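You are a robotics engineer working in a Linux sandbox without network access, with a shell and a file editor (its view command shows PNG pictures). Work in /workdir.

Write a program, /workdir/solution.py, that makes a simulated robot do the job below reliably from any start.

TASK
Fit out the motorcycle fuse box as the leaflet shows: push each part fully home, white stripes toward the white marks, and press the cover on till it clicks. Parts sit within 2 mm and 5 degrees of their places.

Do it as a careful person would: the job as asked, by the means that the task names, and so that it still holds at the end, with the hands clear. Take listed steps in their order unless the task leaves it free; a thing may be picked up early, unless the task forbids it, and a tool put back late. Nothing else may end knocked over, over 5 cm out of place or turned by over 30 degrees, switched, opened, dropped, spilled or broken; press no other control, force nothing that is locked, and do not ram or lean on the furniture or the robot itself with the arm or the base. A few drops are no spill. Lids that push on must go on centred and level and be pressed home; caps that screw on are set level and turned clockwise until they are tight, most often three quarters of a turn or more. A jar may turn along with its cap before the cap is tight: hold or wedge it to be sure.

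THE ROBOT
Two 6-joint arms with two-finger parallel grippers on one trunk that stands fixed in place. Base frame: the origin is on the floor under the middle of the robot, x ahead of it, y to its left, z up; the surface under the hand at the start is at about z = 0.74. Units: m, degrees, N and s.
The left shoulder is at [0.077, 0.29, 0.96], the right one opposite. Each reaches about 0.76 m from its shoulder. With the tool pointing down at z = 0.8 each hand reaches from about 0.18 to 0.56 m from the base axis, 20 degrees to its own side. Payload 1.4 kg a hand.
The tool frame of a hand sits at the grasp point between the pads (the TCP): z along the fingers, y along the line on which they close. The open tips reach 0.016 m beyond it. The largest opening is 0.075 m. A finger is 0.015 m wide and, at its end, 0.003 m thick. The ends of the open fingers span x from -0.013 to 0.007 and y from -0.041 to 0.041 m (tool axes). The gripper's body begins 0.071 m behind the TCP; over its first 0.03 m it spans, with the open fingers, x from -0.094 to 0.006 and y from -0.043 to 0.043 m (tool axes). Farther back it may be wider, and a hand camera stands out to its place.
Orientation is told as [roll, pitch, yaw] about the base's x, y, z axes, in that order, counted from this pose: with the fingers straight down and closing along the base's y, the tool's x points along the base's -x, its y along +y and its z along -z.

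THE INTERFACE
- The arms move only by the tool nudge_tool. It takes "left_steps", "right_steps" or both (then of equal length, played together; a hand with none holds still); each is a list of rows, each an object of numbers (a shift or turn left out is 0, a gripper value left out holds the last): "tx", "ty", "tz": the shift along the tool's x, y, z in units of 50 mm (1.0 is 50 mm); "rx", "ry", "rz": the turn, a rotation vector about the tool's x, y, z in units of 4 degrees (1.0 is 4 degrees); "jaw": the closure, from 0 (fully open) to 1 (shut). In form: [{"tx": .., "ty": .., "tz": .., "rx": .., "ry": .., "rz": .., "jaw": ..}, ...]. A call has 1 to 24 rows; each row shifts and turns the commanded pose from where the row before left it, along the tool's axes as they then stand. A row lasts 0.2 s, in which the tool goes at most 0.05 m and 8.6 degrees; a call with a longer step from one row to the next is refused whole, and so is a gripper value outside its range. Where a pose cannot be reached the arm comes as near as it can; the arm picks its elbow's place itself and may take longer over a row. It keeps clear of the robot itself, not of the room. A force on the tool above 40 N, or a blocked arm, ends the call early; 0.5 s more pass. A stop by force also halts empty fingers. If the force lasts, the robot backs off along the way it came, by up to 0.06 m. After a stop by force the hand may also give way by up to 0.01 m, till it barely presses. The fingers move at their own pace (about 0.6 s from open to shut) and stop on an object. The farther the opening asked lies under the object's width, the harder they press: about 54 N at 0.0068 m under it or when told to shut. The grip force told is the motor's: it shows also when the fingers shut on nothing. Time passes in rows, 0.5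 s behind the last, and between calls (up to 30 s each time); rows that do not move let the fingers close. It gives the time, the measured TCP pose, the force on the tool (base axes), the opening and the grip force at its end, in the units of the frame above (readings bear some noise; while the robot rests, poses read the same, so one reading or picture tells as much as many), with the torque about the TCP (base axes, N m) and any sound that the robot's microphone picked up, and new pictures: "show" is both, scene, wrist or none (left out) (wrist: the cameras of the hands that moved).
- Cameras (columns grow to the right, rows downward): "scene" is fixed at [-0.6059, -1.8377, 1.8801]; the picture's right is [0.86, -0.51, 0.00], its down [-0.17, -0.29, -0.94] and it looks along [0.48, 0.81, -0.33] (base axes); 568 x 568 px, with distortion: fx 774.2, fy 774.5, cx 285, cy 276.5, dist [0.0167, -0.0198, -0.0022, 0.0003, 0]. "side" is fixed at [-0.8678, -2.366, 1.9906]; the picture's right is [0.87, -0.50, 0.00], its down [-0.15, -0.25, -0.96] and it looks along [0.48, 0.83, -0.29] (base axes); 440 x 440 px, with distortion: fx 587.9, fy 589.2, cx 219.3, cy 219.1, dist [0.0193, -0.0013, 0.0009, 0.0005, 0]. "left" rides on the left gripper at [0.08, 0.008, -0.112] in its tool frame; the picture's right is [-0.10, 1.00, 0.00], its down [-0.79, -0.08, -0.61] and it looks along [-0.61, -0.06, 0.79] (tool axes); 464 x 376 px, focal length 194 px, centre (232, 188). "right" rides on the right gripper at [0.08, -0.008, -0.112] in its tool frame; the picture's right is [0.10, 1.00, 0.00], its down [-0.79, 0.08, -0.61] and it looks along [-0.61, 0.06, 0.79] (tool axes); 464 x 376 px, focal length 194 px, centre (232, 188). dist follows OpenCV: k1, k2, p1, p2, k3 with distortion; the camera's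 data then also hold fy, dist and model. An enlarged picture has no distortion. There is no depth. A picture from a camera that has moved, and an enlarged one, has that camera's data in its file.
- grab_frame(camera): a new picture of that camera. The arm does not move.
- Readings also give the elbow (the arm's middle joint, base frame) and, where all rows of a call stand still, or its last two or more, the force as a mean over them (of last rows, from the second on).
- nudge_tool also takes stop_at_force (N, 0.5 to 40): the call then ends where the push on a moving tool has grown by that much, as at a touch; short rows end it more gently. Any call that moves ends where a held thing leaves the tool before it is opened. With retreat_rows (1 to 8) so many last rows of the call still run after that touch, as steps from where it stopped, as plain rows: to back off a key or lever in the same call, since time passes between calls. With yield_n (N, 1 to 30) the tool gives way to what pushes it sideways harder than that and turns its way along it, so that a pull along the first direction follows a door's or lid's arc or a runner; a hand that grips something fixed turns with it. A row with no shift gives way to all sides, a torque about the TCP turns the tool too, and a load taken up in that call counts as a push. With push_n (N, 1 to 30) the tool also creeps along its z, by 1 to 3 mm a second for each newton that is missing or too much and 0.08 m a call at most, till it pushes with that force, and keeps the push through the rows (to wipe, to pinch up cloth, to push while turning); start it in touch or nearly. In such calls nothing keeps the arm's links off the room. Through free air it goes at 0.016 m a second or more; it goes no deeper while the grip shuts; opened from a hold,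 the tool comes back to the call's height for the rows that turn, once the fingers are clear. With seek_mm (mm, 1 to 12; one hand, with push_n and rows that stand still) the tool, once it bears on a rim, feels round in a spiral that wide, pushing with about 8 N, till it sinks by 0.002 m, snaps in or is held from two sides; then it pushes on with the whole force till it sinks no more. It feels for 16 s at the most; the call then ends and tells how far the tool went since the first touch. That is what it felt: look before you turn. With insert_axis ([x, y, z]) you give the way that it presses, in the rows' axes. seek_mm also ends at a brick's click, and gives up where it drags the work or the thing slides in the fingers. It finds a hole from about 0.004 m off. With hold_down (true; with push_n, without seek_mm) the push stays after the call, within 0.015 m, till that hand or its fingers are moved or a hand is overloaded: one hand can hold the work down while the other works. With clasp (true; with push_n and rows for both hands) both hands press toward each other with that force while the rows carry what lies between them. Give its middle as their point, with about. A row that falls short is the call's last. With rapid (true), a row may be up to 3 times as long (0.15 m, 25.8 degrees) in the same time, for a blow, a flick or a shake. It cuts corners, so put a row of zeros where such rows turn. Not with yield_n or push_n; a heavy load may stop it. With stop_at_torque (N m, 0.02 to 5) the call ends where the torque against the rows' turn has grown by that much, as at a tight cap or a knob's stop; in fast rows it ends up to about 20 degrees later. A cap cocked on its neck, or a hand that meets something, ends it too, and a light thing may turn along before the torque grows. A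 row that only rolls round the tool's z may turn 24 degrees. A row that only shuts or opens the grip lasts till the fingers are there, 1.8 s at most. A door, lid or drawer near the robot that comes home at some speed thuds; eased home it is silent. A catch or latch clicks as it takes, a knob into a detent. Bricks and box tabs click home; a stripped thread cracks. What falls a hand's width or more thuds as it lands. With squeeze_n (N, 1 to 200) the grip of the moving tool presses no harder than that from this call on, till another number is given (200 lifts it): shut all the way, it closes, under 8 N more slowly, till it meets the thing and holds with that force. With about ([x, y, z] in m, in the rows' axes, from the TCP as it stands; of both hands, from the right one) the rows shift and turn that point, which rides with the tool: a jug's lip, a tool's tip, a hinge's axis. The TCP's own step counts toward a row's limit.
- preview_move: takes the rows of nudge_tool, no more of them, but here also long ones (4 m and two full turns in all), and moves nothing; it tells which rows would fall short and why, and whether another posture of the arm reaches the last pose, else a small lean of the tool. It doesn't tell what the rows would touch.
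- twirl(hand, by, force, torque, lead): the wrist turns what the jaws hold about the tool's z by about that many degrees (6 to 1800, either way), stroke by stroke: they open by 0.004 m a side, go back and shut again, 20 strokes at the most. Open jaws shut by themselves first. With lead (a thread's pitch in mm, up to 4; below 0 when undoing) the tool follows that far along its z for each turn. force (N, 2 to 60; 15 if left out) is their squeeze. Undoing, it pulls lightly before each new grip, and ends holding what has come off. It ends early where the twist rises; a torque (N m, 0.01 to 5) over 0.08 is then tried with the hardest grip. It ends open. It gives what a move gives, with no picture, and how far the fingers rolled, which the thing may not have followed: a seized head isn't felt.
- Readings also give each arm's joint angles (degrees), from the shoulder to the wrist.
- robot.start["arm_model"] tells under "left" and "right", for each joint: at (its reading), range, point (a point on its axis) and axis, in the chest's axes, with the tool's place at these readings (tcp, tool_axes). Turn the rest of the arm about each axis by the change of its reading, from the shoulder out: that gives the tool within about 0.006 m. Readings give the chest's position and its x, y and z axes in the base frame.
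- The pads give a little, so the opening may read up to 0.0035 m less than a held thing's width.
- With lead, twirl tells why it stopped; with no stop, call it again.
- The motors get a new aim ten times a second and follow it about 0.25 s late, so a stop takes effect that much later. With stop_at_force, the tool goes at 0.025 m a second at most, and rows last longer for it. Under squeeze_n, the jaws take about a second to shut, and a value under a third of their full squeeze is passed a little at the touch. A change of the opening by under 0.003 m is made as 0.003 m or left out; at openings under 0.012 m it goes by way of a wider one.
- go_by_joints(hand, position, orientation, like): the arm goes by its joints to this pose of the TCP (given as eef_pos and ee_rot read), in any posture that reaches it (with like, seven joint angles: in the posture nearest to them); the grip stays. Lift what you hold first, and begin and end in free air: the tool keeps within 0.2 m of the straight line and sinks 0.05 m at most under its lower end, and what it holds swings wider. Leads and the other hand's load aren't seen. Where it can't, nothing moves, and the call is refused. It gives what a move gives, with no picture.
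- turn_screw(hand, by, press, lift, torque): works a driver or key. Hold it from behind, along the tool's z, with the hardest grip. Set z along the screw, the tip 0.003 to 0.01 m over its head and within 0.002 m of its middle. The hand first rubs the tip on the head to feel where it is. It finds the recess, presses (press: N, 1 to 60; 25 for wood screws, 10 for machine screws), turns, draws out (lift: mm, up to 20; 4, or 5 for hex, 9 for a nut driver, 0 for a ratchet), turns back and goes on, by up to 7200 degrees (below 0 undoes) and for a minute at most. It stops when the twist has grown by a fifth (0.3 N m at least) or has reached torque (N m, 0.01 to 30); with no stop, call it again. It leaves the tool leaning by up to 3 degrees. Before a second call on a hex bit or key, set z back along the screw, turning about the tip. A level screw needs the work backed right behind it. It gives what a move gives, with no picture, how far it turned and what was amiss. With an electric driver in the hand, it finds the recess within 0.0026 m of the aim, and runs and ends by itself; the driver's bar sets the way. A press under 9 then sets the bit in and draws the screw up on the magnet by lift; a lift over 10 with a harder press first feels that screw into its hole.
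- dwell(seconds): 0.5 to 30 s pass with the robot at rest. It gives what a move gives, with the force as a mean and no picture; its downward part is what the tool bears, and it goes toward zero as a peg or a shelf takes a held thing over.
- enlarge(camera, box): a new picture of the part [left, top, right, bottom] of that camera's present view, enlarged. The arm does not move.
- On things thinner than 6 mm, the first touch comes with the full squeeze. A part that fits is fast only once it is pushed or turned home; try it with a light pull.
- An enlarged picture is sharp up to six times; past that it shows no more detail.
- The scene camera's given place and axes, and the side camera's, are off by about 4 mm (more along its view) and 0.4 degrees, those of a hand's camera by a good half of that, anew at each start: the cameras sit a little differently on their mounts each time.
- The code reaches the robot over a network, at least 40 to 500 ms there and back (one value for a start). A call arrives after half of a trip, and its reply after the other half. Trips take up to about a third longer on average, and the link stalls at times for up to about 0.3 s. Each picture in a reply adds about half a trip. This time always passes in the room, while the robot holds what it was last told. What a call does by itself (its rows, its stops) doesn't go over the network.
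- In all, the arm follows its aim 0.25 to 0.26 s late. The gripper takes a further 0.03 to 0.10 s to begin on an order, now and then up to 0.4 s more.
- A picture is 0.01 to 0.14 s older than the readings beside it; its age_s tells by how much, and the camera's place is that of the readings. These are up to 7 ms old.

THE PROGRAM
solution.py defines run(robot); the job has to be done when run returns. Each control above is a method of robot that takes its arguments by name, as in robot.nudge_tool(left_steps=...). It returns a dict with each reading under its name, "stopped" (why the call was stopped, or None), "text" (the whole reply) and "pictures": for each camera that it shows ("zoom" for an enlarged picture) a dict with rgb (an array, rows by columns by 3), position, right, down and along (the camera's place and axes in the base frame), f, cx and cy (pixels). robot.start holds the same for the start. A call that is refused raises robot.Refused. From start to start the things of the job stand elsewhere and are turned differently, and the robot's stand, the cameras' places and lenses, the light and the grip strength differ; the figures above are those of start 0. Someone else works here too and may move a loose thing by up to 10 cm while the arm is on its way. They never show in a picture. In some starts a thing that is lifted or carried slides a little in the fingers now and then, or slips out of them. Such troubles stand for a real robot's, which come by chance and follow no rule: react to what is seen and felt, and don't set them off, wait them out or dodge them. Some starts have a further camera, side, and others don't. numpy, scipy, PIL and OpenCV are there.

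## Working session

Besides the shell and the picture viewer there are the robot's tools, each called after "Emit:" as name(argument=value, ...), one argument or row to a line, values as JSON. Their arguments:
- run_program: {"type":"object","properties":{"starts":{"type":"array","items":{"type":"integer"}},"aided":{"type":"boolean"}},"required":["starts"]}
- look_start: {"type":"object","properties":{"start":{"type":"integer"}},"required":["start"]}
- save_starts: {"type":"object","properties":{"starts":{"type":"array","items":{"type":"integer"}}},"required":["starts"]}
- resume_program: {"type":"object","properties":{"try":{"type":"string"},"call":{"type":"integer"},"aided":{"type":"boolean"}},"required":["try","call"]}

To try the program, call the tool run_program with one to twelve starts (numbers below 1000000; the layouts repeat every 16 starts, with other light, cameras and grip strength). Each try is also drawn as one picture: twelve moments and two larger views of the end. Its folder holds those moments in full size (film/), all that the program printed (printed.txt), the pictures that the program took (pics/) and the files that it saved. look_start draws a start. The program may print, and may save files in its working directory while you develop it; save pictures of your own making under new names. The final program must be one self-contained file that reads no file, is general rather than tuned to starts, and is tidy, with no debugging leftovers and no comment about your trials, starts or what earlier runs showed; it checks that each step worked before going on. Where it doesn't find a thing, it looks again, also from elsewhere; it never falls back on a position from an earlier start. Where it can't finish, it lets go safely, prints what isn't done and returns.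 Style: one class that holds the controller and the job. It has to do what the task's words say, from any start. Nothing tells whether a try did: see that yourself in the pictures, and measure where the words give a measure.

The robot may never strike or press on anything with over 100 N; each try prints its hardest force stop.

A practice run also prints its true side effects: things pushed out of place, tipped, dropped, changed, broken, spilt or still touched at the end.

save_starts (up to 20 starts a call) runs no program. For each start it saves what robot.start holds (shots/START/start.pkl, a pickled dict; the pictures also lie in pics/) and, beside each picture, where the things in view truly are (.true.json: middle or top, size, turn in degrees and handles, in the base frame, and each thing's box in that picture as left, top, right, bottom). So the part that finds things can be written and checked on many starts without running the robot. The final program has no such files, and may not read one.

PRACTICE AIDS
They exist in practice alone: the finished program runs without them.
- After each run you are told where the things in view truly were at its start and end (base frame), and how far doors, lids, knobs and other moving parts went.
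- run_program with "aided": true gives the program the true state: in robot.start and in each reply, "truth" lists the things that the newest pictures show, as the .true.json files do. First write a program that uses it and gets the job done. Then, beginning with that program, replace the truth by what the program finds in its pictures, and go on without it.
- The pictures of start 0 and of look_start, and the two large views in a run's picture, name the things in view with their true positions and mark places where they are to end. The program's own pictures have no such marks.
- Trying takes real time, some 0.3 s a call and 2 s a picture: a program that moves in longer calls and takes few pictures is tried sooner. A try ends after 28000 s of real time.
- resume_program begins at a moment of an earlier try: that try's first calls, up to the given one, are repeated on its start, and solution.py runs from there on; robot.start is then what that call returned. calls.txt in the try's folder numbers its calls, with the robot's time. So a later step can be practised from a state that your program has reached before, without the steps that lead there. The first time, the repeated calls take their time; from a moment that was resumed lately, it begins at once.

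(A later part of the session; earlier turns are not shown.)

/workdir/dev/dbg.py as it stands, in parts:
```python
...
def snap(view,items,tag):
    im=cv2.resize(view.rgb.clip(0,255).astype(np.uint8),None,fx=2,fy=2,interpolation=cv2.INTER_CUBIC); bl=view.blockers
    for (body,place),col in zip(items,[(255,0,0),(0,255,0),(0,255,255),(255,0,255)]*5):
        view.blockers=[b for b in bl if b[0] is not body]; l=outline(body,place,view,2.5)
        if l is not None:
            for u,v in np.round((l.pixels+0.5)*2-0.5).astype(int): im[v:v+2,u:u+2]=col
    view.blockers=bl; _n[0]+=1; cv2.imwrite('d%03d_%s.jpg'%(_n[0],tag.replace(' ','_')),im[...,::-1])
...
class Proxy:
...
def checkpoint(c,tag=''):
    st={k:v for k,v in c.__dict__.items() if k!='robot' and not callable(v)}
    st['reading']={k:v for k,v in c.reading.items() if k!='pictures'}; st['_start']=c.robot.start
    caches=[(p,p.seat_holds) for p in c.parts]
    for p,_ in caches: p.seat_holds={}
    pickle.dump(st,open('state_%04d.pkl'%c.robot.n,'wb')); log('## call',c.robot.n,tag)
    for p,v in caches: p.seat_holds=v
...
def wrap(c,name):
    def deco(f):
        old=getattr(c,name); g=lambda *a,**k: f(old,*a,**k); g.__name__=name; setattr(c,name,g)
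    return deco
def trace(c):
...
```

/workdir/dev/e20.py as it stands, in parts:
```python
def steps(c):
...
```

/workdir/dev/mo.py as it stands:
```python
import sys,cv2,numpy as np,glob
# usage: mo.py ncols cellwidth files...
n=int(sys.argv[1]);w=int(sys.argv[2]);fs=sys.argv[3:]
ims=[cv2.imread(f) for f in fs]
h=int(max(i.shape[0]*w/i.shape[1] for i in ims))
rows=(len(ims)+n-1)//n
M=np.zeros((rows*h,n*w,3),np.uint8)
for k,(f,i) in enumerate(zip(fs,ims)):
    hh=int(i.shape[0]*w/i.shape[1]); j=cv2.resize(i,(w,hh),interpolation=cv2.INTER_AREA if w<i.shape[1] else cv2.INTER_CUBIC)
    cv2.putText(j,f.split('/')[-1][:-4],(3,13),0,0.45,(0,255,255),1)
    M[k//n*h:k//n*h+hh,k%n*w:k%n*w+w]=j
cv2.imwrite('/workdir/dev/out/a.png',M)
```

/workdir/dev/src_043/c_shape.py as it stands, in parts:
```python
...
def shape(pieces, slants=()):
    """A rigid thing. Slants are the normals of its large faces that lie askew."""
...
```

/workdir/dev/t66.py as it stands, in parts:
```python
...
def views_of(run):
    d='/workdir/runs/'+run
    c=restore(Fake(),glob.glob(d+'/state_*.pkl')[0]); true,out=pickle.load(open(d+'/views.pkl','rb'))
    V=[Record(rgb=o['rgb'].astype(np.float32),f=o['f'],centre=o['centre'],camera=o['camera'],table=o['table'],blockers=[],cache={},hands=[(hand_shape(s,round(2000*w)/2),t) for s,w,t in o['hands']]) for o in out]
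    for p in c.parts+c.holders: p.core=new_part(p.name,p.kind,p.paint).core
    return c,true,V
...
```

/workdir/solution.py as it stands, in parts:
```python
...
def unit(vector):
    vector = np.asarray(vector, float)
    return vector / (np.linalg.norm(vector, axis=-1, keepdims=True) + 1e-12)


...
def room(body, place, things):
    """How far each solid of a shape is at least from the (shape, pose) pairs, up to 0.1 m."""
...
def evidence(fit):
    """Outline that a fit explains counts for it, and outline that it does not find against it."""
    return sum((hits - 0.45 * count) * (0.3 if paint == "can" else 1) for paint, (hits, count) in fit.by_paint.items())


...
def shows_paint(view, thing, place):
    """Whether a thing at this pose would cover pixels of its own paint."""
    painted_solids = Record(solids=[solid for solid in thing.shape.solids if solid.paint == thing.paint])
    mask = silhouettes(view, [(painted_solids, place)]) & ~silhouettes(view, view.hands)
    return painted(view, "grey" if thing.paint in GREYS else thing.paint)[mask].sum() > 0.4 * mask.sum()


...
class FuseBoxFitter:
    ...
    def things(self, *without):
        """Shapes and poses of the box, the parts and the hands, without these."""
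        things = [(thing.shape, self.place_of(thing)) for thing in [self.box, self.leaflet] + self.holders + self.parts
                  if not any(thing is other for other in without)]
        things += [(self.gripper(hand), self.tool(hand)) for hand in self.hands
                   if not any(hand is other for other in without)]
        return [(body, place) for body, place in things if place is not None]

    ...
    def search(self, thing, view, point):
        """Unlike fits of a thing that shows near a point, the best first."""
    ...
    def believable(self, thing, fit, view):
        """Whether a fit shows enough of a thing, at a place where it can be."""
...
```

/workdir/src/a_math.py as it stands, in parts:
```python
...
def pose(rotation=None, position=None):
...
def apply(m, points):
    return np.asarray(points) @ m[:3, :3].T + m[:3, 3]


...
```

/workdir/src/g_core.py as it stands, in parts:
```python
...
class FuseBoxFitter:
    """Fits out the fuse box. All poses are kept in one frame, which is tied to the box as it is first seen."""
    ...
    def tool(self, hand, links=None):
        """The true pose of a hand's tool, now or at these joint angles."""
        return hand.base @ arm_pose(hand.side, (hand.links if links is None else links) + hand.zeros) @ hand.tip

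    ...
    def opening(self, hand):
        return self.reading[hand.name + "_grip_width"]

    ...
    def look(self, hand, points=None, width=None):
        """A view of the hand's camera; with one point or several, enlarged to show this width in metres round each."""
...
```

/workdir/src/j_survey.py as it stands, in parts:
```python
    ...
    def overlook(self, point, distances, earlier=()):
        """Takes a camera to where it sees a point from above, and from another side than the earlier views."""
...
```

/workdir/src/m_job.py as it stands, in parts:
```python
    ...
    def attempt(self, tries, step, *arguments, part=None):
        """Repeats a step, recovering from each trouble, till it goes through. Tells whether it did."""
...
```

Emit:
run_program(
  starts=[176,177,178,179,180,181,182,183,184,185,186,188],
)

```text
start 176: the program ran to its end; ended at 2506 s after 1402 calls; force stops 0; side effects: none; picture: runs/044_start176/film.png
truly, at the start (base frame, m): red blade fuse middle [0.584, 0.049, 0.742], turned 146.0 degrees; blue blade fuse middle [0.535, 0.074, 0.742], turned -63.0 degrees; orange blade fuse middle [0.366, 0.062, 0.742], turned 164.0 degrees; yellow blade fuse middle [0.647, 0.092, 0.742], turned 160.0 degrees; black relay middle [0.346, -0.029, 0.754], turned 33.0 degrees; black relay middle [0.414, -0.271, 0.754], turned -54.0 degrees; black relay middle [0.406, -0.381, 0.754], turned 33.0 degrees; flasher can middle [0.519, 0.324, 0.755], turned -34.0 degrees; ignition module middle [0.421, -0.491, 0.752], turned -148.0 degrees; brown diode middle [0.414, 0.222, 0.746], turned 95.0 degrees; clear fuse cover middle [0.35, -0.137, 0.752], turned -13.0 degrees; fuse holder middle [0.535, 0.16, 0.748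], turned -90.0 degrees; relay holder middle [0.545, -0.4, 0.748], turned -90.0 degrees
truly, at the end (base frame, m): red blade fuse middle [0.51, -0.055, 0.777], turned -90.0 degrees; green blade fuse middle [0.51, -0.081, 0.777], turned 90.0 degrees; blue blade fuse middle [0.51, -0.107, 0.777], turned -90.0 degrees; orange blade fuse middle [0.51, -0.133, 0.777], turned -90.0 degrees; yellow blade fuse middle [0.51, -0.159, 0.777], turned 90.0 degrees; purple blade fuse middle [0.51, -0.185, 0.777], turned 90.0 degrees; black relay middle [0.562, -0.095, 0.782], turned -90.0 degrees; black relay middle [0.562, -0.045, 0.782], turned -90.0 degrees; black relay middle [0.562, -0.145, 0.782], turned -89.0 degrees; flasher can middle [0.562, -0.195, 0.786], turned -90.0 degrees; ignition module middle [0.614, -0.08, 0.79], turned -90.0 degrees; brown diode middle [0.614, -0.17, 0.779], turned -90.0 degrees; clear fuse cover middle [0.51, -0.12, 0.779], turned -90.0 degrees; relay holder middle [0.545, -0.4, 0.748], turned -90.0 degrees
fan relay: it lies turned in the fingers
yellow fuse: the fingers came up against something
cover: out of reach
All parts are home and the cover is on.

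start 177: the program ran to its end; ended at 2050 s after 1150 calls; force stops 1, the hardest at 40 N; side effects: none; picture: runs/044_start177/film.png
truly, at the start (base frame, m): red blade fuse middle [0.494, 0.194, 0.742], turned -45.0 degrees; green blade fuse middle [0.436, 0.206, 0.742], turned 146.0 degrees; blue blade fuse middle [0.435, 0.034, 0.742], turned -157.0 degrees; orange blade fuse middle [0.393, 0.008, 0.742], turned -108.0 degrees; yellow blade fuse middle [0.326, 0.086, 0.742], turned -91.0 degrees; purple blade fuse middle [0.588, 0.494, 0.742], turned -82.0 degrees; black relay middle [0.686, -0.206, 0.754], turned 66.0 degrees; black relay middle [0.689, 0.013, 0.754], turned -58.0 degrees; black relay middle [0.376, -0.327, 0.754], turned -136.0 degrees; flasher can middle [0.32, 0.161, 0.755], turned -173.0 degrees; ignition module middle [0.59, -0.25, 0.772], turned -90.0 degrees; brown diode middle [0.38, 0.358, 0.746], turned -161.0 degrees; clear fuse cover middle [0.356, -0.097, 0.752], turned -126.0 degrees; relay holder middle [0.545, -0.25, 0.748], turned -90.0 degrees; fuse holder middle [0.535, 0.31, 0.748], turned -90.0 degrees
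truly, at the end (base frame, m): red blade fuse middle [0.51, 0.095, 0.777], turned 90.0 degrees; green blade fuse middle [0.51, 0.069, 0.777], turned -90.0 degrees; blue blade fuse middle [0.51, 0.043, 0.777], turned 90.0 degrees; orange blade fuse middle [0.51, 0.017, 0.777], turned -90.0 degrees; yellow blade fuse middle [0.51, -0.009, 0.777], turned 90.0 degrees; purple blade fuse middle [0.51, -0.035, 0.777], turned -90.0 degrees; black relay middle [0.562, 0.055, 0.782], turned -90.0 degrees; black relay middle [0.562, 0.105, 0.782], turned -90.0 degrees; black relay middle [0.562, 0.005, 0.783], turned -90.0 degrees; flasher can middle [0.562, -0.045, 0.786], turned -90.0 degrees; ignition module middle [0.613, 0.07, 0.791], turned -90.0 degrees; brown diode middle [0.614, -0.02, 0.779], turned 90.0 degrees; clear fuse cover middle [0.51, 0.03, 0.779], turned -90.0 degrees; fuse holder middle [0.535, 0.31, 0.748], turned -90.0 degrees; relay holder middle [0.545, -0.251, 0.748], turned -90.0 degrees
fan relay: the part is not where it was
red fuse: the fingers came up against something
All parts are home and the cover is on.

start 178: the program ran to its end; ended at 2146 s after 1458 calls; force stops 1, the hardest at 40 N; side effects: none; picture: runs/044_start178/film.png
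truly, at the start (base frame, m): red blade fuse middle [0.442, 0.268, 0.742], turned -10.0 degrees; green blade fuse middle [0.408, 0.051, 0.742], turned -174.0 degrees; blue blade fuse middle [0.465, 0.16, 0.742], turned 180.0 degrees; purple blade fuse middle [0.458, -0.159, 0.742], turned 179.0 degrees; black relay middle [0.488, -0.462, 0.754], turned -63.0 degrees; black relay middle [0.566, -0.23, 0.754], turned 162.0 degrees; black relay middle [0.492, -0.522, 0.754], turned 133.0 degrees; flasher can middle [0.358, 0.14, 0.755], turned -78.0 degrees; ignition module middle [0.737, -0.292, 0.752], turned -22.0 degrees; brown diode middle [0.464, 0.211, 0.746], turned -116.0 degrees; clear fuse cover middle [0.384, -0.153, 0.752], turned 93.0 degrees; fuse holder middle [0.585, 0.21, 0.748], turned -90.0 degrees; relay holder middle [0.595, -0.35, 0.748], turned -90.0 degrees
truly, at the end (base frame, m): red blade fuse middle [0.56, -0.005, 0.777], turned -90.0 degrees; green blade fuse middle [0.56, -0.031, 0.777], turned -90.0 degrees; blue blade fuse middle [0.56, -0.057, 0.777], turned 90.0 degrees; orange blade fuse middle [0.56, -0.083, 0.777], turned -90.0 degrees; yellow blade fuse middle [0.56, -0.109, 0.777], turned -90.0 degrees; purple blade fuse middle [0.56, -0.135, 0.777], turned -90.0 degrees; black relay middle [0.612, -0.045, 0.783], turned -90.0 degrees; black relay middle [0.612, 0.004, 0.783], turned -91.0 degrees; black relay middle [0.612, -0.095, 0.782], turned -90.0 degrees; flasher can middle [0.612, -0.145, 0.786], turned -89.0 degrees; ignition module middle [0.664, -0.03, 0.791], turned -90.0 degrees; brown diode middle [0.664, -0.12, 0.779], turned -91.0 degrees; clear fuse cover middle [0.56, -0.07, 0.779], turned 90.0 degrees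; relay holder middle [0.595, -0.35, 0.748], turned -90.0 degrees
yellow fuse: the part is not where it was
All parts are home and the cover is on.

start 179: the program ran to its end; ended at 2374 s after 1524 calls; force stops 1, the hardest at 40 N; side effects: none; picture: runs/044_start179/film.png
truly, at the start (base frame, m): red blade fuse middle [0.704, 0.081, 0.742], turned -62.0 degrees; green blade fuse middle [0.582, 0.05, 0.742], turned -175.0 degrees; blue blade fuse middle [0.538, 0.041, 0.742], turned 165.0 degrees; orange blade fuse middle [0.401, -0.084, 0.742], turned -102.0 degrees; yellow blade fuse middle [0.456, 0.078, 0.742], turned -3.0 degrees; purple blade fuse middle [0.691, 0.037, 0.742], turned -101.0 degrees; black relay middle [0.426, -0.208, 0.754], turned 127.0 degrees; black relay middle [0.44, -0.442, 0.754], turned 75.0 degrees; black relay middle [0.621, -0.549, 0.754], turned 157.0 degrees; flasher can middle [0.357, 0.235, 0.755], turned -94.0 degrees; ignition module middle [0.44, -0.299, 0.752], turned 96.0 degrees; brown diode middle [0.481, 0.257, 0.746], turned -145.0 degrees; clear fuse cover middle [0.339, -0.114, 0.752], turned -95.0 degrees; fuse holder middle [0.585, 0.16, 0.748], turned -90.0 degrees; relay holder middle [0.595, -0.4, 0.748], turned -90.0 degrees
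truly, at the end (base frame, m): red blade fuse middle [0.56, -0.055, 0.777], turned -90.0 degrees; green blade fuse middle [0.56, -0.081, 0.777], turned -90.0 degrees; blue blade fuse middle [0.56, -0.107, 0.777], turned -90.0 degrees; orange blade fuse middle [0.56, -0.133, 0.777], turned 90.0 degrees; yellow blade fuse middle [0.56, -0.159, 0.777], turned -90.0 degrees; purple blade fuse middle [0.56, -0.185, 0.777], turned 90.0 degrees; black relay middle [0.612, -0.145, 0.782], turned -89.0 degrees; black relay middle [0.612, -0.045, 0.782], turned -90.0 degrees; black relay middle [0.612, -0.095, 0.782], turned -90.0 degrees; flasher can middle [0.612, -0.195, 0.786], turned -90.0 degrees; ignition module middle [0.664, -0.08, 0.79], turned -90.0 degrees; brown diode middle [0.664, -0.17, 0.779], turned -90.0 degrees; clear fuse cover middle [0.56, -0.12, 0.779], turned 90.0 degrees; relay holder middle [0.595, -0.4, 0.748], turned -90.0 degrees
purple fuse: it is out of reach
ignition module: the part is not where it was
All parts are home and the cover is on.

start 180: the program ran to its end; ended at 2016 s after 1355 calls; force stops 0; side effects: none; picture: runs/044_start180/film.png
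truly, at the start (base frame, m): red blade fuse middle [0.37, 0.115, 0.742], turned 129.0 degrees; green blade fuse middle [0.472, -0.02, 0.742], turned -48.0 degrees; orange blade fuse middle [0.383, 0.0, 0.742], turned -147.0 degrees; yellow blade fuse middle [0.532, 0.103, 0.742], turned 157.0 degrees; black relay middle [0.425, -0.303, 0.754], turned 0.0 degrees; black relay middle [0.573, -0.207, 0.756], turned -90.0 degrees; black relay middle [0.464, -0.368, 0.754], turned 149.0 degrees; flasher can middle [0.706, 0.151, 0.755], turned -179.0 degrees; ignition module middle [0.674, -0.249, 0.759], turned -27.0 degrees; brown diode middle [0.456, 0.329, 0.746], turned 162.0 degrees; clear fuse cover middle [0.438, -0.148, 0.752], turned 68.0 degrees; relay holder middle [0.595, -0.35, 0.748], turned -90.0 degrees
truly, at the end (base frame, m): red blade fuse middle [0.56, -0.005, 0.777], turned -90.0 degrees; green blade fuse middle [0.56, -0.031, 0.777], turned -90.0 degrees; blue blade fuse middle [0.56, -0.057, 0.777], turned -90.0 degrees; orange blade fuse middle [0.56, -0.083, 0.777], turned -90.0 degrees; yellow blade fuse middle [0.56, -0.109, 0.777], turned 90.0 degrees; purple blade fuse middle [0.56, -0.135, 0.777], turned -90.0 degrees; black relay middle [0.612, -0.045, 0.782], turned -90.0 degrees; black relay middle [0.612, 0.005, 0.782], turned -91.0 degrees; black relay middle [0.612, -0.095, 0.783], turned -89.0 degrees; flasher can middle [0.612, -0.145, 0.786], turned -90.0 degrees; ignition module middle [0.664, -0.031, 0.791], turned -89.0 degrees; brown diode middle [0.664, -0.12, 0.779], turned -90.0 degrees; clear fuse cover middle [0.56, -0.07, 0.779], turned -90.0 degrees; relay holder middle [0.595, -0.35, 0.748], turned -90.0 degrees
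All parts are home and the cover is on.

start 181: the program ran to its end; ended at 2626 s after 1486 calls; force stops 2, the hardest at 45 N; side effects: none; picture: runs/044_start181/film.png
truly, at the start (base frame, m): red blade fuse middle [0.648, 0.074, 0.742], turned 139.0 degrees; green blade fuse middle [0.423, -0.144, 0.742], turned 58.0 degrees; orange blade fuse middle [0.364, -0.112, 0.742], turned -145.0 degrees; yellow blade fuse middle [0.485, -0.014, 0.742], turned -122.0 degrees; purple blade fuse middle [0.245, -0.032, 0.742], turned 147.0 degrees; black relay middle [0.401, -0.365, 0.754], turned 49.0 degrees; black relay middle [0.435, -0.429, 0.754], turned -84.0 degrees; black relay middle [0.375, -0.215, 0.754], turned 156.0 degrees; flasher can middle [0.496, 0.255, 0.755], turned 137.0 degrees; ignition module middle [0.314, -0.303, 0.752], turned -101.0 degrees; brown diode middle [0.543, 0.011, 0.746], turned -134.0 degrees; clear fuse cover middle [0.362, -0.015, 0.752], turned -4.0 degrees; relay holder middle [0.545, -0.45, 0.748], turned -90.0 degrees; fuse holder middle [0.535, 0.11, 0.748], turned -90.0 degrees
truly, at the end (base frame, m): red blade fuse middle [0.51, -0.105, 0.777], turned 90.0 degrees; green blade fuse middle [0.51, -0.131, 0.777], turned 90.0 degrees; blue blade fuse middle [0.51, -0.157, 0.777], turned 90.0 degrees; orange blade fuse middle [0.51, -0.183, 0.777], turned 90.0 degrees; yellow blade fuse middle [0.51, -0.209, 0.777], turned -90.0 degrees; purple blade fuse middle [0.51, -0.235, 0.777], turned -90.0 degrees; black relay middle [0.562, -0.195, 0.782], turned -90.0 degrees; black relay middle [0.562, -0.145, 0.782], turned -90.0 degrees; black relay middle [0.562, -0.095, 0.782],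 turned -89.0 degrees; flasher can middle [0.562, -0.245, 0.786], turned -90.0 degrees; ignition module middle [0.614, -0.13, 0.79], turned -90.0 degrees; brown diode middle [0.614, -0.22, 0.779], turned -90.0 degrees; clear fuse cover middle [0.51, -0.17, 0.779], turned 90.0 degrees; relay holder middle [0.545, -0.45, 0.748], turned -90.0 degrees
blue fuse: it is out of reach
flasher: it does not go down
flasher: it does not go down
red fuse: the fingers missed the part
red fuse: the fingers came up against something
green fuse: the fingers came up against something
All parts are home and the cover is on.

start 182: the program ran to its end; ended at 2566 s after 1442 calls; force stops 1, the hardest at 41 N; side effects: none; picture: runs/044_start182/film.png
truly, at the start (base frame, m): red blade fuse middle [0.368, 0.273, 0.742], turned 74.0 degrees; green blade fuse middle [0.418, 0.151, 0.742], turned -67.0 degrees; blue blade fuse middle [0.417, 0.037, 0.742], turned 89.0 degrees; orange blade fuse middle [0.656, 0.168, 0.742], turned 66.0 degrees; yellow blade fuse middle [0.487, 0.313, 0.742], turned 163.0 degrees; purple blade fuse middle [0.641, 0.1, 0.742], turned 51.0 degrees; black relay middle [0.372, -0.279, 0.754], turned -150.0 degrees; black relay middle [0.727, -0.275, 0.754], turned -38.0 degrees; black relay middle [0.493, -0.234, 0.754], turned -65.0 degrees; flasher can middle [0.695, 0.07, 0.755], turned 86.0 degrees; ignition module middle [0.541, -0.215, 0.754], turned 112.0 degrees; brown diode middle [0.527, 0.098, 0.746], turned -169.0 degrees; clear fuse cover middle [0.322, -0.076, 0.752], turned 43.0 degrees; fuse holder middle [0.535, 0.21, 0.748], turned -90.0 degrees; relay holder middle [0.545, -0.35, 0.748], turned -90.0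 degrees
truly, at the end (base frame, m): red blade fuse middle [0.51, -0.005, 0.777], turned 90.0 degrees; green blade fuse middle [0.51, -0.031, 0.777], turned 90.0 degrees; blue blade fuse middle [0.51, -0.057, 0.777], turned -90.0 degrees; orange blade fuse middle [0.51, -0.083, 0.777], turned -90.0 degrees; yellow blade fuse middle [0.51, -0.109, 0.777], turned -90.0 degrees; purple blade fuse middle [0.509, -0.135, 0.777], turned 90.0 degrees; black relay middle [0.562, -0.045, 0.782], turned -90.0 degrees; black relay middle [0.562, -0.095, 0.782], turned -90.0 degrees; black relay middle [0.562, 0.005, 0.783], turned -90.0 degrees; flasher can middle [0.562, -0.145, 0.786], turned -90.0 degrees; ignition module middle [0.614, -0.03, 0.79], turned -90.0 degrees; brown diode middle [0.614, -0.12, 0.779], turned -89.0 degrees; clear fuse cover middle [0.51, -0.07, 0.779], turned -90.0 degrees; relay holder middle [0.545, -0.35, 0.748], turned -90.0 degrees; fuse holder middle [0.535, 0.21, 0.748], turned -90.0 degrees
ignition module: it does not go down
orange fuse: the fingers came up against something
All parts are home and the cover is on.

start 183: the program ran to its end; ended at 8924 s after 4259 calls; force stops 0; side effects: none; picture: runs/044_start183/film.png
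truly, at the start (base frame, m): red blade fuse middle [0.551, 0.095, 0.742], turned -38.0 degrees; green blade fuse middle [0.623, 0.106, 0.742], turned -33.0 degrees; blue blade fuse middle [0.485, 0.319, 0.742], turned -52.0 degrees; orange blade fuse middle [0.36, 0.194, 0.742], turned 46.0 degrees; yellow blade fuse middle [0.518, 0.133, 0.742], turned 118.0 degrees; purple blade fuse middle [0.691, 0.062, 0.742], turned 97.0 degrees; black relay middle [0.329, -0.209, 0.754], turned 33.0 degrees; black relay middle [0.682, -0.103, 0.754], turned 122.0 degrees; black relay middle [0.69, -0.3, 0.754], turned -45.0 degrees; flasher can middle [0.302, 0.261, 0.755], turned -141.0 degrees; ignition module middle [0.38, -0.353, 0.752], turned -168.0 degrees; brown diode middle [0.484, 0.078, 0.746], turned 55.0 degrees; clear fuse cover middle [0.382, -0.046, 0.752], turned 108.0 degrees; fuse holder middle [0.535, 0.21, 0.748], turned -90.0 degrees
truly, at the end (base frame, m): red blade fuse middle [0.51, -0.005, 0.777], turned 90.0 degrees; green blade fuse middle [0.51, -0.031, 0.777], turned 90.0 degrees; blue blade fuse middle [0.51, -0.057, 0.777], turned 90.0 degrees; orange blade fuse middle [0.51, -0.083, 0.777], turned 90.0 degrees; yellow blade fuse middle [0.51, -0.109, 0.777], turned 90.0 degrees; purple blade fuse middle [0.51, -0.135, 0.777], turned -90.0 degrees; black relay middle [0.589, -0.097, 0.781], turned 26.0 degrees; black relay middle [0.562, -0.045, 0.782], turned -90.0 degrees; black relay middle [0.562, 0.005, 0.782], turned -91.0 degrees; flasher can middle [0.562, -0.145, 0.786], turned -90.0 degrees; ignition module middle [0.614, -0.031, 0.791], turned -90.0 degrees; brown diode middle [0.614, -0.12, 0.779], turned -90.0 degrees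; clear fuse cover middle [0.51, -0.07, 0.779], turned -90.0 degrees; relay holder middle [0.545, -0.35, 0.748], turned -90.0 degrees; fuse holder middle [0.537, 0.213, 0.748], turned -89.0 degrees
purple fuse: stopped in row 6 (left hand): the held thing left the tool
ignition module: it does not enter its socket
ignition module: it does not enter its socket
fan relay: stopped in row 13 (left hand): the held thing left the tool
fan relay: it was not found
fan relay: it was not found
fan relay: it was not found
fan relay: it is out of reach
fan relay: it was not found
fan relay: it was not found
fan relay: it was not found
fan relay: it was not found
fan relay: it was not found
fan relay: it was not found
fan relay: it was not found
fan relay: it was not found
fan relay: it was not found
Not done: fan relay

start 184: the program ran to its end; ended at 2476 s after 1755 calls; force stops 2, the hardest at 40 N; side effects: none; picture: runs/044_start184/film.png
truly, at the start (base frame, m): red blade fuse middle [0.409, 0.067, 0.742], turned -39.0 degrees; green blade fuse middle [0.417, 0.324, 0.742], turned 110.0 degrees; blue blade fuse middle [0.453, 0.121, 0.742], turned -90.0 degrees; orange blade fuse middle [0.415, 0.008, 0.742], turned -92.0 degrees; yellow blade fuse middle [0.411, 0.152, 0.742], turned 65.0 degrees; purple blade fuse middle [0.494, 0.072, 0.742], turned 108.0 degrees; black relay middle [0.57, -0.219, 0.754], turned 179.0 degrees; black relay middle [0.673, -0.324, 0.754], turned -57.0 degrees; black relay middle [0.297, -0.166, 0.754], turned 151.0 degrees; flasher can middle [0.353, 0.18, 0.755], turned -24.0 degrees; ignition module middle [0.445, -0.205, 0.754], turned -9.0 degrees; brown diode middle [0.686, -0.091, 0.746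], turned -84.0 degrees; clear fuse cover middle [0.345, -0.086, 0.752], turned 174.0 degrees; relay holder middle [0.545, -0.35, 0.748], turned -90.0 degrees; fuse holder middle [0.535, 0.21, 0.748], turned -90.0 degrees
truly, at the end (base frame, m): red blade fuse middle [0.51, -0.005, 0.777], turned 90.0 degrees; green blade fuse middle [0.51, -0.031, 0.777], turned 90.0 degrees; blue blade fuse middle [0.51, -0.057, 0.777], turned -90.0 degrees; orange blade fuse middle [0.51, -0.083, 0.777], turned 90.0 degrees; yellow blade fuse middle [0.51, -0.109, 0.777], turned -90.0 degrees; purple blade fuse middle [0.51, -0.135, 0.777], turned 90.0 degrees; black relay middle [0.562, -0.045, 0.782], turned -90.0 degrees; black relay middle [0.562, -0.095, 0.782], turned -89.0 degrees; black relay middle [0.562, 0.005, 0.782], turned -90.0 degrees; flasher can middle [0.562, -0.145, 0.786], turned -90.0 degrees; ignition module middle [0.614, -0.03, 0.791], turned -90.0 degrees; brown diode middle [0.614, -0.12, 0.779], turned -90.0 degrees; clear fuse cover middle [0.51, -0.07, 0.779], turned 90.0 degrees; relay holder middle [0.545, -0.35, 0.748], turned -90.0 degrees; fuse holder middle [0.535, 0.21, 0.748], turned -90.0 degrees
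red fuse: the fingers came up against something
green fuse: the fingers came up against something
blue fuse: the part is not where it was
purple fuse: the fingers missed the part
cover: it does not enter its socket
cover: it does not enter its socket
All parts are home and the cover is on.

start 185: the program ran to its end; ended at 2045 s after 1185 calls; force stops 0; side effects: none; picture: runs/044_start185/film.png
truly, at the start (base frame, m): red blade fuse middle [0.317, 0.035, 0.742], turned 125.0 degrees; green blade fuse middle [0.313, 0.206, 0.742], turned 102.0 degrees; blue blade fuse middle [0.595, 0.292, 0.742], turned 23.0 degrees; orange blade fuse middle [0.643, 0.189, 0.742], turned -121.0 degrees; yellow blade fuse middle [0.469, 0.372, 0.742], turned 176.0 degrees; purple blade fuse middle [0.426, 0.027, 0.742], turned 145.0 degrees; black relay middle [0.538, 0.073, 0.754], turned -95.0 degrees; black relay middle [0.565, -0.475, 0.754], turned -10.0 degrees; black relay middle [0.327, -0.295, 0.754], turned 143.0 degrees; flasher can middle [0.683, 0.32, 0.755], turned -33.0 degrees; ignition module middle [0.498, -0.276, 0.752], turned -67.0 degrees; brown diode middle [0.638, 0.102, 0.746], turned 100.0 degrees; clear fuse cover middle [0.352, -0.115, 0.752], turned -124.0 degrees; fuse holder middle [0.535, 0.21, 0.748], turned -90.0 degrees
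truly, at the end (base frame, m): red blade fuse middle [0.51, -0.005, 0.777], turned 90.0 degrees; green blade fuse middle [0.51, -0.031, 0.777], turned 90.0 degrees; blue blade fuse middle [0.51, -0.057, 0.777], turned -90.0 degrees; orange blade fuse middle [0.51, -0.083, 0.777], turned -90.0 degrees; yellow blade fuse middle [0.51, -0.109, 0.777], turned -90.0 degrees; purple blade fuse middle [0.51, -0.135, 0.777], turned 90.0 degrees; black relay middle [0.562, 0.005, 0.782], turned -89.0 degrees; black relay middle [0.562, -0.045, 0.782], turned -90.0 degrees; black relay middle [0.562, -0.095, 0.782], turned -90.0 degrees; flasher can middle [0.562, -0.145, 0.786], turned -90.0 degrees; ignition module middle [0.614, -0.03, 0.791], turned -90.0 degrees; brown diode middle [0.614, -0.12, 0.779], turned -90.0 degrees; clear fuse cover middle [0.51, -0.07, 0.779], turned 90.0 degrees; fuse holder middle [0.535, 0.21, 0.748], turned -90.0 degrees; relay holder middle [0.609, -0.335, 0.748], turned -94.0 degrees
orange fuse: the part is not where it was
All parts are home and the cover is on.

start 186: the program ran to its end; ended at 2103 s after 1397 calls; force stops 1, the hardest at 43 N; side effects: none; picture: runs/044_start186/film.png
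truly, at the start (base frame, m): red blade fuse middle [0.358, 0.131, 0.742], turned -10.0 degrees; green blade fuse middle [0.463, 0.211, 0.742], turned -52.0 degrees; blue blade fuse middle [0.355, 0.077, 0.742], turned 153.0 degrees; orange blade fuse middle [0.57, 0.218, 0.742], turned -165.0 degrees; yellow blade fuse middle [0.562, 0.259, 0.742], turned -133.0 degrees; purple blade fuse middle [0.749, 0.174, 0.742], turned -120.0 degrees; black relay middle [0.39, -0.327, 0.754], turned -41.0 degrees; black relay middle [0.665, -0.436, 0.754], turned 8.0 degrees; black relay middle [0.521, -0.332, 0.754], turned -158.0 degrees; flasher can middle [0.353, -0.056, 0.755], turned 30.0 degrees; ignition module middle [0.34, -0.507, 0.752], turned 102.0 degrees; brown diode middle [0.701, 0.114, 0.746], turned 175.0 degrees; clear fuse cover middle [0.324, -0.236, 0.752], turned -4.0 degrees; fuse holder middle [0.535, 0.11, 0.748], turned -90.0 degrees
truly, at the end (base frame, m): red blade fuse middle [0.51, -0.105, 0.777], turned -90.0 degrees; green blade fuse middle [0.51, -0.131, 0.777], turned 90.0 degrees; blue blade fuse middle [0.51, -0.157, 0.777], turned -90.0 degrees; orange blade fuse middle [0.51, -0.183, 0.777], turned 90.0 degrees; yellow blade fuse middle [0.51, -0.209, 0.777], turned 90.0 degrees; purple blade fuse middle [0.51, -0.235, 0.777], turned 90.0 degrees; black relay middle [0.562, -0.145, 0.783], turned -90.0 degrees; black relay middle [0.562, -0.195, 0.782], turned -90.0 degrees; black relay middle [0.562, -0.095, 0.783], turned -91.0 degrees; flasher can middle [0.562, -0.245, 0.786], turned -90.0 degrees; ignition module middle [0.614, -0.13, 0.79], turned -90.0 degrees; brown diode middle [0.614, -0.22, 0.779], turned -90.0 degrees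; clear fuse cover middle [0.51, -0.17, 0.779], turned -90.0 degrees; relay holder middle [0.545, -0.45, 0.748], turned -90.0 degrees
diode: the part is not where it was
fan relay: stopped in row 19 (right hand): the held thing left the tool
yellow fuse: it does not go down
purple fuse: the fingers came up against something
All parts are home and the cover is on.

start 188: the program ran to its end; ended at 1826 s after 1249 calls; force stops 0; side effects: none; picture: runs/044_start188/film.png
truly, at the start (base frame, m): red blade fuse middle [0.39, 0.21, 0.742], turned -137.0 degrees; green blade fuse middle [0.677, 0.136, 0.742], turned -23.0 degrees; blue blade fuse middle [0.423, 0.038, 0.742], turned 47.0 degrees; orange blade fuse middle [0.323, 0.273, 0.742], turned -141.0 degrees; yellow blade fuse middle [0.368, 0.004, 0.742], turned -89.0 degrees; purple blade fuse middle [0.651, 0.085, 0.742], turned 82.0 degrees; black relay middle [0.704, -0.309, 0.754], turned -179.0 degrees; black relay middle [0.404, -0.154, 0.754], turned -38.0 degrees; black relay middle [0.41, -0.289, 0.754], turned -155.0 degrees; flasher can middle [0.489, 0.051, 0.758], turned 77.0 degrees; ignition module middle [0.647, -0.481, 0.752], turned -46.0 degrees; brown diode middle [0.604, 0.079, 0.746], turned -138.0 degrees; clear fuse cover middle [0.314, -0.128, 0.752], turned 87.0 degrees; fuse holder middle [0.535, 0.21, 0.748], turned -90.0 degrees; relay holder middle [0.545, -0.35, 0.748], turned -90.0 degrees
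truly, at the end (base frame, m): red blade fuse middle [0.51, -0.005, 0.777], turned -90.0 degrees; green blade fuse middle [0.51, -0.031, 0.777], turned -90.0 degrees; blue blade fuse middle [0.51, -0.057, 0.777], turned -90.0 degrees; orange blade fuse middle [0.51, -0.083, 0.777], turned -90.0 degrees; yellow blade fuse middle [0.51, -0.109, 0.777], turned -90.0 degrees; purple blade fuse middle [0.51, -0.135, 0.777], turned -90.0 degrees; black relay middle [0.562, -0.095, 0.782], turned -90.0 degrees; black relay middle [0.562, 0.005, 0.782], turned -90.0 degrees; black relay middle [0.562, -0.045, 0.783], turned -91.0 degrees; flasher can middle [0.562, -0.145, 0.786], turned -90.0 degrees; ignition module middle [0.614, -0.03, 0.79], turned -90.0 degrees; brown diode middle [0.614, -0.12, 0.779], turned -91.0 degrees; clear fuse cover middle [0.51, -0.07, 0.779], turned 90.0 degrees; relay holder middle [0.545, -0.35, 0.748], turned -90.0 degrees; fuse holder middle [0.535, 0.21, 0.748], turned -90.0 degrees
yellow fuse: the fingers missed the part
yellow fuse: the fingers came up against something
yellow fuse: the fingers came up against something
yellow fuse: the fingers came up against something
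cover: the arm fell short
cover: the arm fell short
All parts are home and the cover is on.
```

```bash
cd /workdir; cp solution.py dev/solution_044.py; cp -r src dev/src_044; d=runs/044_start183; ls $d; ls $d/pics | wc -l; grep -n "left the tool" $d/calls.txt | cut -c1-200; sed -n 1,3p $d/calls.txt | cut -c1-200
```

```text
calls.txt
film
film.png
pics
printed.txt
solution.py
2246
1 0.2 s preview_move
2 3.9 s nudge_tool
3 4.1 s preview_move
```

```bash
cd /workdir; d=runs/044_start183; grep -n -i "stop" $d/calls.txt | cut -c1-120 | head -20; ls $d/pics | sed -n '300,304p'; python - <<'E'
import re
L=[l.split() for l in open('/workdir/runs/044_start183/calls.txt')]
z=[int(l[0]) for l in L if l[3]=='enlarge']
print(len(z)); print(''.join({'enlarge':'e','nudge_tool':'n','preview_move':'p'}[l[3]] for l in L[500:1000]))
E
```

```text
1416_zoom.png
1419_zoom.json
1419_zoom.png
141_zoom.json
141_zoom.png
1119
nnennnnepnennnennnennnnnnnennnnenennnennnnnnennennnnennnennnnnnnennnnnennnnnennnnnennnnnennnepnnnnnepnepnenennnnnnepnepnpenennnnnnnnnepnpnpneennnnnneennnnneenneennneennnnneennneepnnnnneepnpnepnenennnnnnepnnnnnnnnpnpnenennnnnnnepnnepnpenennnnnnnepnpnnnnnpnepnepnpnenennnnepnepnpenennnnnnnnnepnpnpneeneennneepnnnnnneepnpnenennnnnnepnepnnpenennnnnnnnepnpnnpneennneennneennneepnnnnneepnpnenennnnnepnepnpenennnnnnnnepnpnnnnnpnnpnepnpnepnpnepnepnepnepnpnepnpnnepnnpnepnpnepnepnnpnepnpnepnepnpnepnpnepnpnepn
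```

```bash
cd /workdir; d=runs/044_start183; python - <<'E'
import glob,os
L=[l.split() for l in open('/workdir/runs/044_start183/calls.txt')]
z=[int(l[0]) for l in L if l[3]=='enlarge']
P=sorted(glob.glob('/workdir/runs/044_start183/pics/*_zoom.png'),key=lambda f:int(f.split('/')[-1].split('_')[0]))
sel=[(n,p) for n,p in zip(z,P) if 875<n<945][:12]
print([(n,p.split('/')[-1][:-9]) for n,p in sel]); os.system('python dev/mo.py 4 330 '+' '.join(p for _,p in sel))
E
```

```text
[(879, '940'), (880, '941'), (885, '946'), (887, '948'), (893, '954'), (896, '957'), (900, '961'), (902, '963'), (911, '973'), (925, '987'), (930, '992'), (935, '997')]
```

View /workdir/dev/out/a.png

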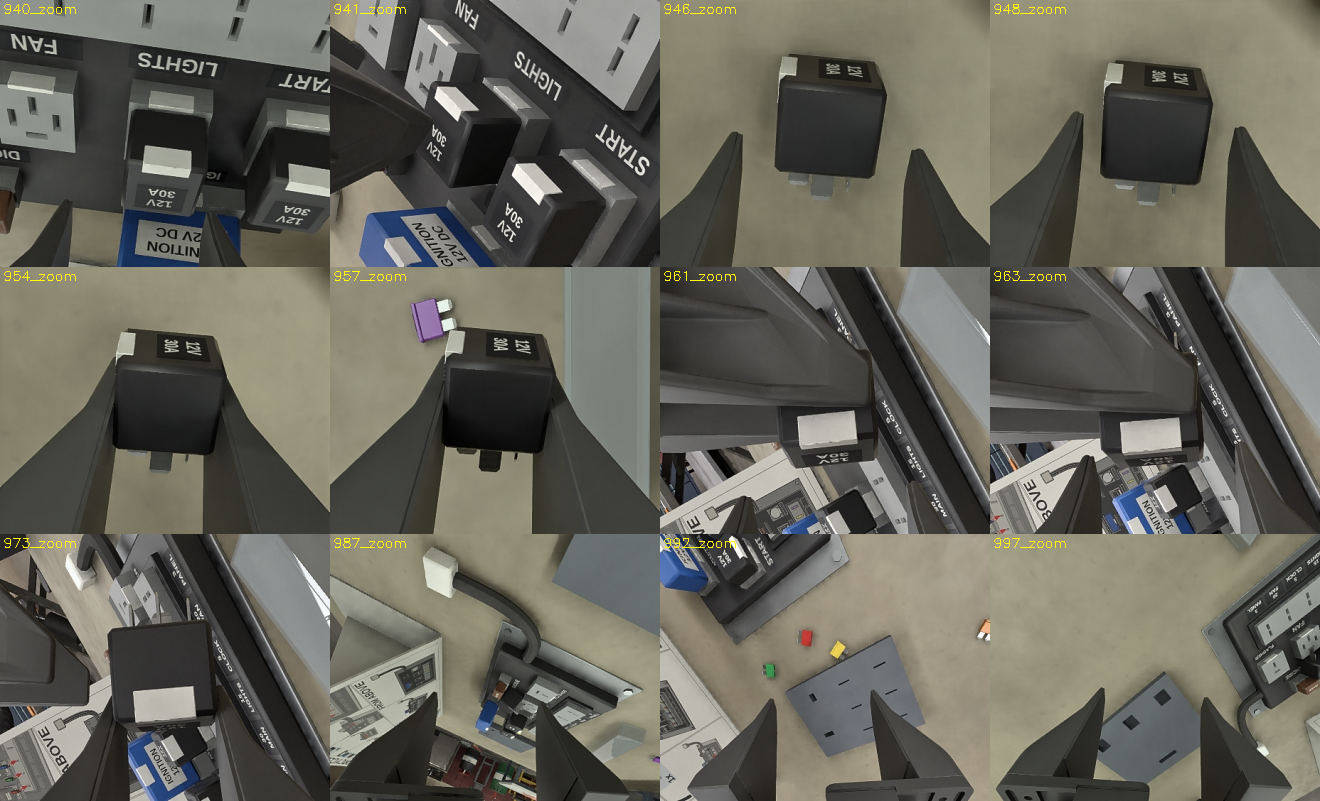

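```bash
cd /workdir; sed -n 908,926p runs/044_start183/calls.txt | tr '\n' ';'; cat > dev/e27.py <<'E'
def run(robot):
    import os
    class R:
        Refused=robot.Refused
        def __getattr__(s,k): return getattr(robot,k)
    r=R(); r.start=dict(robot.start); a=robot.nudge_tool(left_steps=[{'jaw':0}]*3,right_steps=[{'jaw':0}]*3,show='wrist'); r.start.update(a)
    c=FuseBoxFitter(Proxy(r)); trace(c); steps(c)
    @wrap(c,'calibrate')
    def _(old,h):
        for p in c.parts[:4]: p.home=True; p.pose=c.box.pose@p.seat
        old(h)
    for h in c.hands: c.attempt(3,c.learn_hand,h)
    f=c.parts[4]; point=apply(c.box.pose,(0.037,-0.027,0.041)); views=[]; out=[]
    checkpoint(c)
    for k in range(6):
        hand=c.overlook(point,(0.19,0.24),views)
        v=c.look(hand,point,2*f.shape.radius+0.07); views.append(v)
        out.append(dict(rgb=v.rgb.astype(np.uint8),f=v.f,centre=v.centre,camera=v.camera,table=v.table,hands=[(h.side,c.opening(h),c.tool(h)) for h in c.hands]))
    pickle.dump((point,out),open('views.pkl','wb'))
E
./mk dev/dbg.py dev/e20.py dev/e27.py
```

```text
908 1394.6 s nudge_tool;909 1395.8 s nudge_tool;910 1397.9 s nudge_tool;911 1398.1 s enlarge;912 1399.0 s preview_move;913 1402.4 s nudge_tool;914 1403.1 s preview_move;915 1406.8 s nudge_tool;916 1407.8 s nudge_tool;917 1408.9 s nudge_tool;918 1410.2 s nudge_tool;919 1412.2 s nudge_tool;920 1412.8 s preview_move;921 1418.2 s nudge_tool;922 1419.1 s nudge_tool;923 1419.6 s preview_move;924 1424.5 s nudge_tool;925 1424.7 s enlarge;926 1425.2 s preview_move;
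```

Emit:
resume_program(
  try="044_start183",
  call=930,
)

```text
start 183: the program ran to its end; ended at 1561 s after 79 calls; force stops 0; side effects: none; picture: runs/045_start183/film.png
truly, at the start (base frame, m): red blade fuse middle [0.551, 0.095, 0.742], turned -38.0 degrees; green blade fuse middle [0.623, 0.106, 0.742], turned -33.0 degrees; blue blade fuse middle [0.485, 0.319, 0.742], turned -52.0 degrees; orange blade fuse middle [0.36, 0.194, 0.742], turned 46.0 degrees; yellow blade fuse middle [0.518, 0.133, 0.742], turned 118.0 degrees; purple blade fuse middle [0.691, 0.062, 0.742], turned 97.0 degrees; black relay middle [0.329, -0.209, 0.754], turned 33.0 degrees; black relay middle [0.682, -0.103, 0.754], turned 122.0 degrees; black relay middle [0.69, -0.3, 0.754], turned -45.0 degrees; flasher can middle [0.302, 0.261, 0.755], turned -141.0 degrees; ignition module middle [0.38, -0.353, 0.752], turned -168.0 degrees; brown diode middle [0.484, 0.078, 0.746], turned 55.0 degrees; clear fuse cover middle [0.382, -0.046, 0.752], turned 108.0 degrees; fuse holder middle [0.535, 0.21, 0.748], turned -90.0 degrees
truly, at the end (base frame, m): red blade fuse middle [0.551, 0.095, 0.742], turned -38.0 degrees; green blade fuse middle [0.623, 0.106, 0.742], turned -33.0 degrees; blue blade fuse middle [0.485, 0.319, 0.742], turned -52.0 degrees; orange blade fuse middle [0.36, 0.194, 0.742], turned 46.0 degrees; yellow blade fuse middle [0.518, 0.133, 0.742], turned 118.0 degrees; purple blade fuse middle [0.304, -0.064, 0.742], turned 31.0 degrees; black relay middle [0.589, -0.097, 0.781], turned 26.0 degrees; black relay middle [0.562, -0.045, 0.782], turned -90.0 degrees; black relay middle [0.562, 0.005, 0.782], turned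 -91.0 degrees; flasher can middle [0.302, 0.261, 0.755], turned -141.0 degrees; ignition module middle [0.614, -0.031, 0.791], turned -90.0 degrees; brown diode middle [0.614, -0.12, 0.779], turned -90.0 degrees; clear fuse cover middle [0.382, -0.046, 0.752], turned 108.0 degrees; relay holder middle [0.545, -0.35, 0.748], turned -90.0 degrees; leaflet middle [0.833, 0.083, 0.873], turned -94.0 degrees; fuse holder middle [0.535, 0.21, 0.748], turned -90.0 degrees
```

```bash
cd /workdir; ./mk; md5sum solution.py dev/solution_044.py; ls runs/045_start183; cat > dev/t69.py <<'E'
exec(open('/workdir/dev/t66.py').read().split("if __name__")[0])
os.chdir('/workdir/dev/out'); os.system('rm -f d0*.jpg')
c,point,V=views_of('045_start183'); f=c.parts[4]
for k,v in enumerate(V):
    v.blockers=c.things(f,*c.hands)+v.hands; t=time.time()
    fits=c.search(f,v,point); b=fits[0]; snap(v,[(f.shape,b.pose)],'x')
    fixed=[(o.shape,o.pose) for o in [c.box]+c.parts[:4]]
    print(k,unit(v.camera[:3,3]-point).round(1),['s%.2f e%.0f n%d'%(x.support,evidence(x),x.count) for x in fits[:2]],'up',b.pose[2,:3].round(2),((apply(b.pose,f.middle)-point)*1000).round(),c.believable(f,b,v),shows_paint(v,f,b.pose),round(1000*room(f.shape,b.pose,fixed)[0]),'%.0fs'%(time.time()-t))
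E
OMP_NUM_THREADS=1 python dev/t69.py; python dev/mo.py 3 460 dev/out/d00[1-6]_x.jpg
```

```text
74d01bbaf3bbfe20c54368bf84f3a014  solution.py
74d01bbaf3bbfe20c54368bf84f3a014  dev/solution_044.py
calls.txt
film
film.png
pics
printed.txt
replies.pkl
solution.py
state_0059.pkl
trace.txt
views.pkl
0 [-0.4 -0.1 0.9] ['s0.56 e14 n121', 's0.51 e3 n51'] up [-0.33 -0.19 -0.92] [-11 5 -13] False True -14 6s
1 [0.1 -0.6 0.8] ['s0.46 e1 n133', 's0.00 e0 n0'] up [0.95 0.26 -0.17] [4 0 -9] False True -9 7s
2 [-0.1 0.2 1] ['s0.52 e12 n161', 's0.48 e6 n193'] up [0.96 0.17 0.22] [6 -1 9] False True -2 8s
3 [-0.6 0.5 0.6] ['s0.54 e8 n87', 's0.48 e2 n58'] up [0.9 0.14 0.41] [17 -12 -9] False True -15 6s
4 [-0.7 -0.6 0.4] ['s0.94 e8 n16', 's0.91 e7 n15'] up [1 0.02 -0.02] [34 42 -29] False True -24 2s
5 [-0.9 0 0.4] ['s0.73 e12 n41', 's0.76 e12 n37'] up [-0.02 -0.02 1] [36 2 -19] False True -14 2s
```

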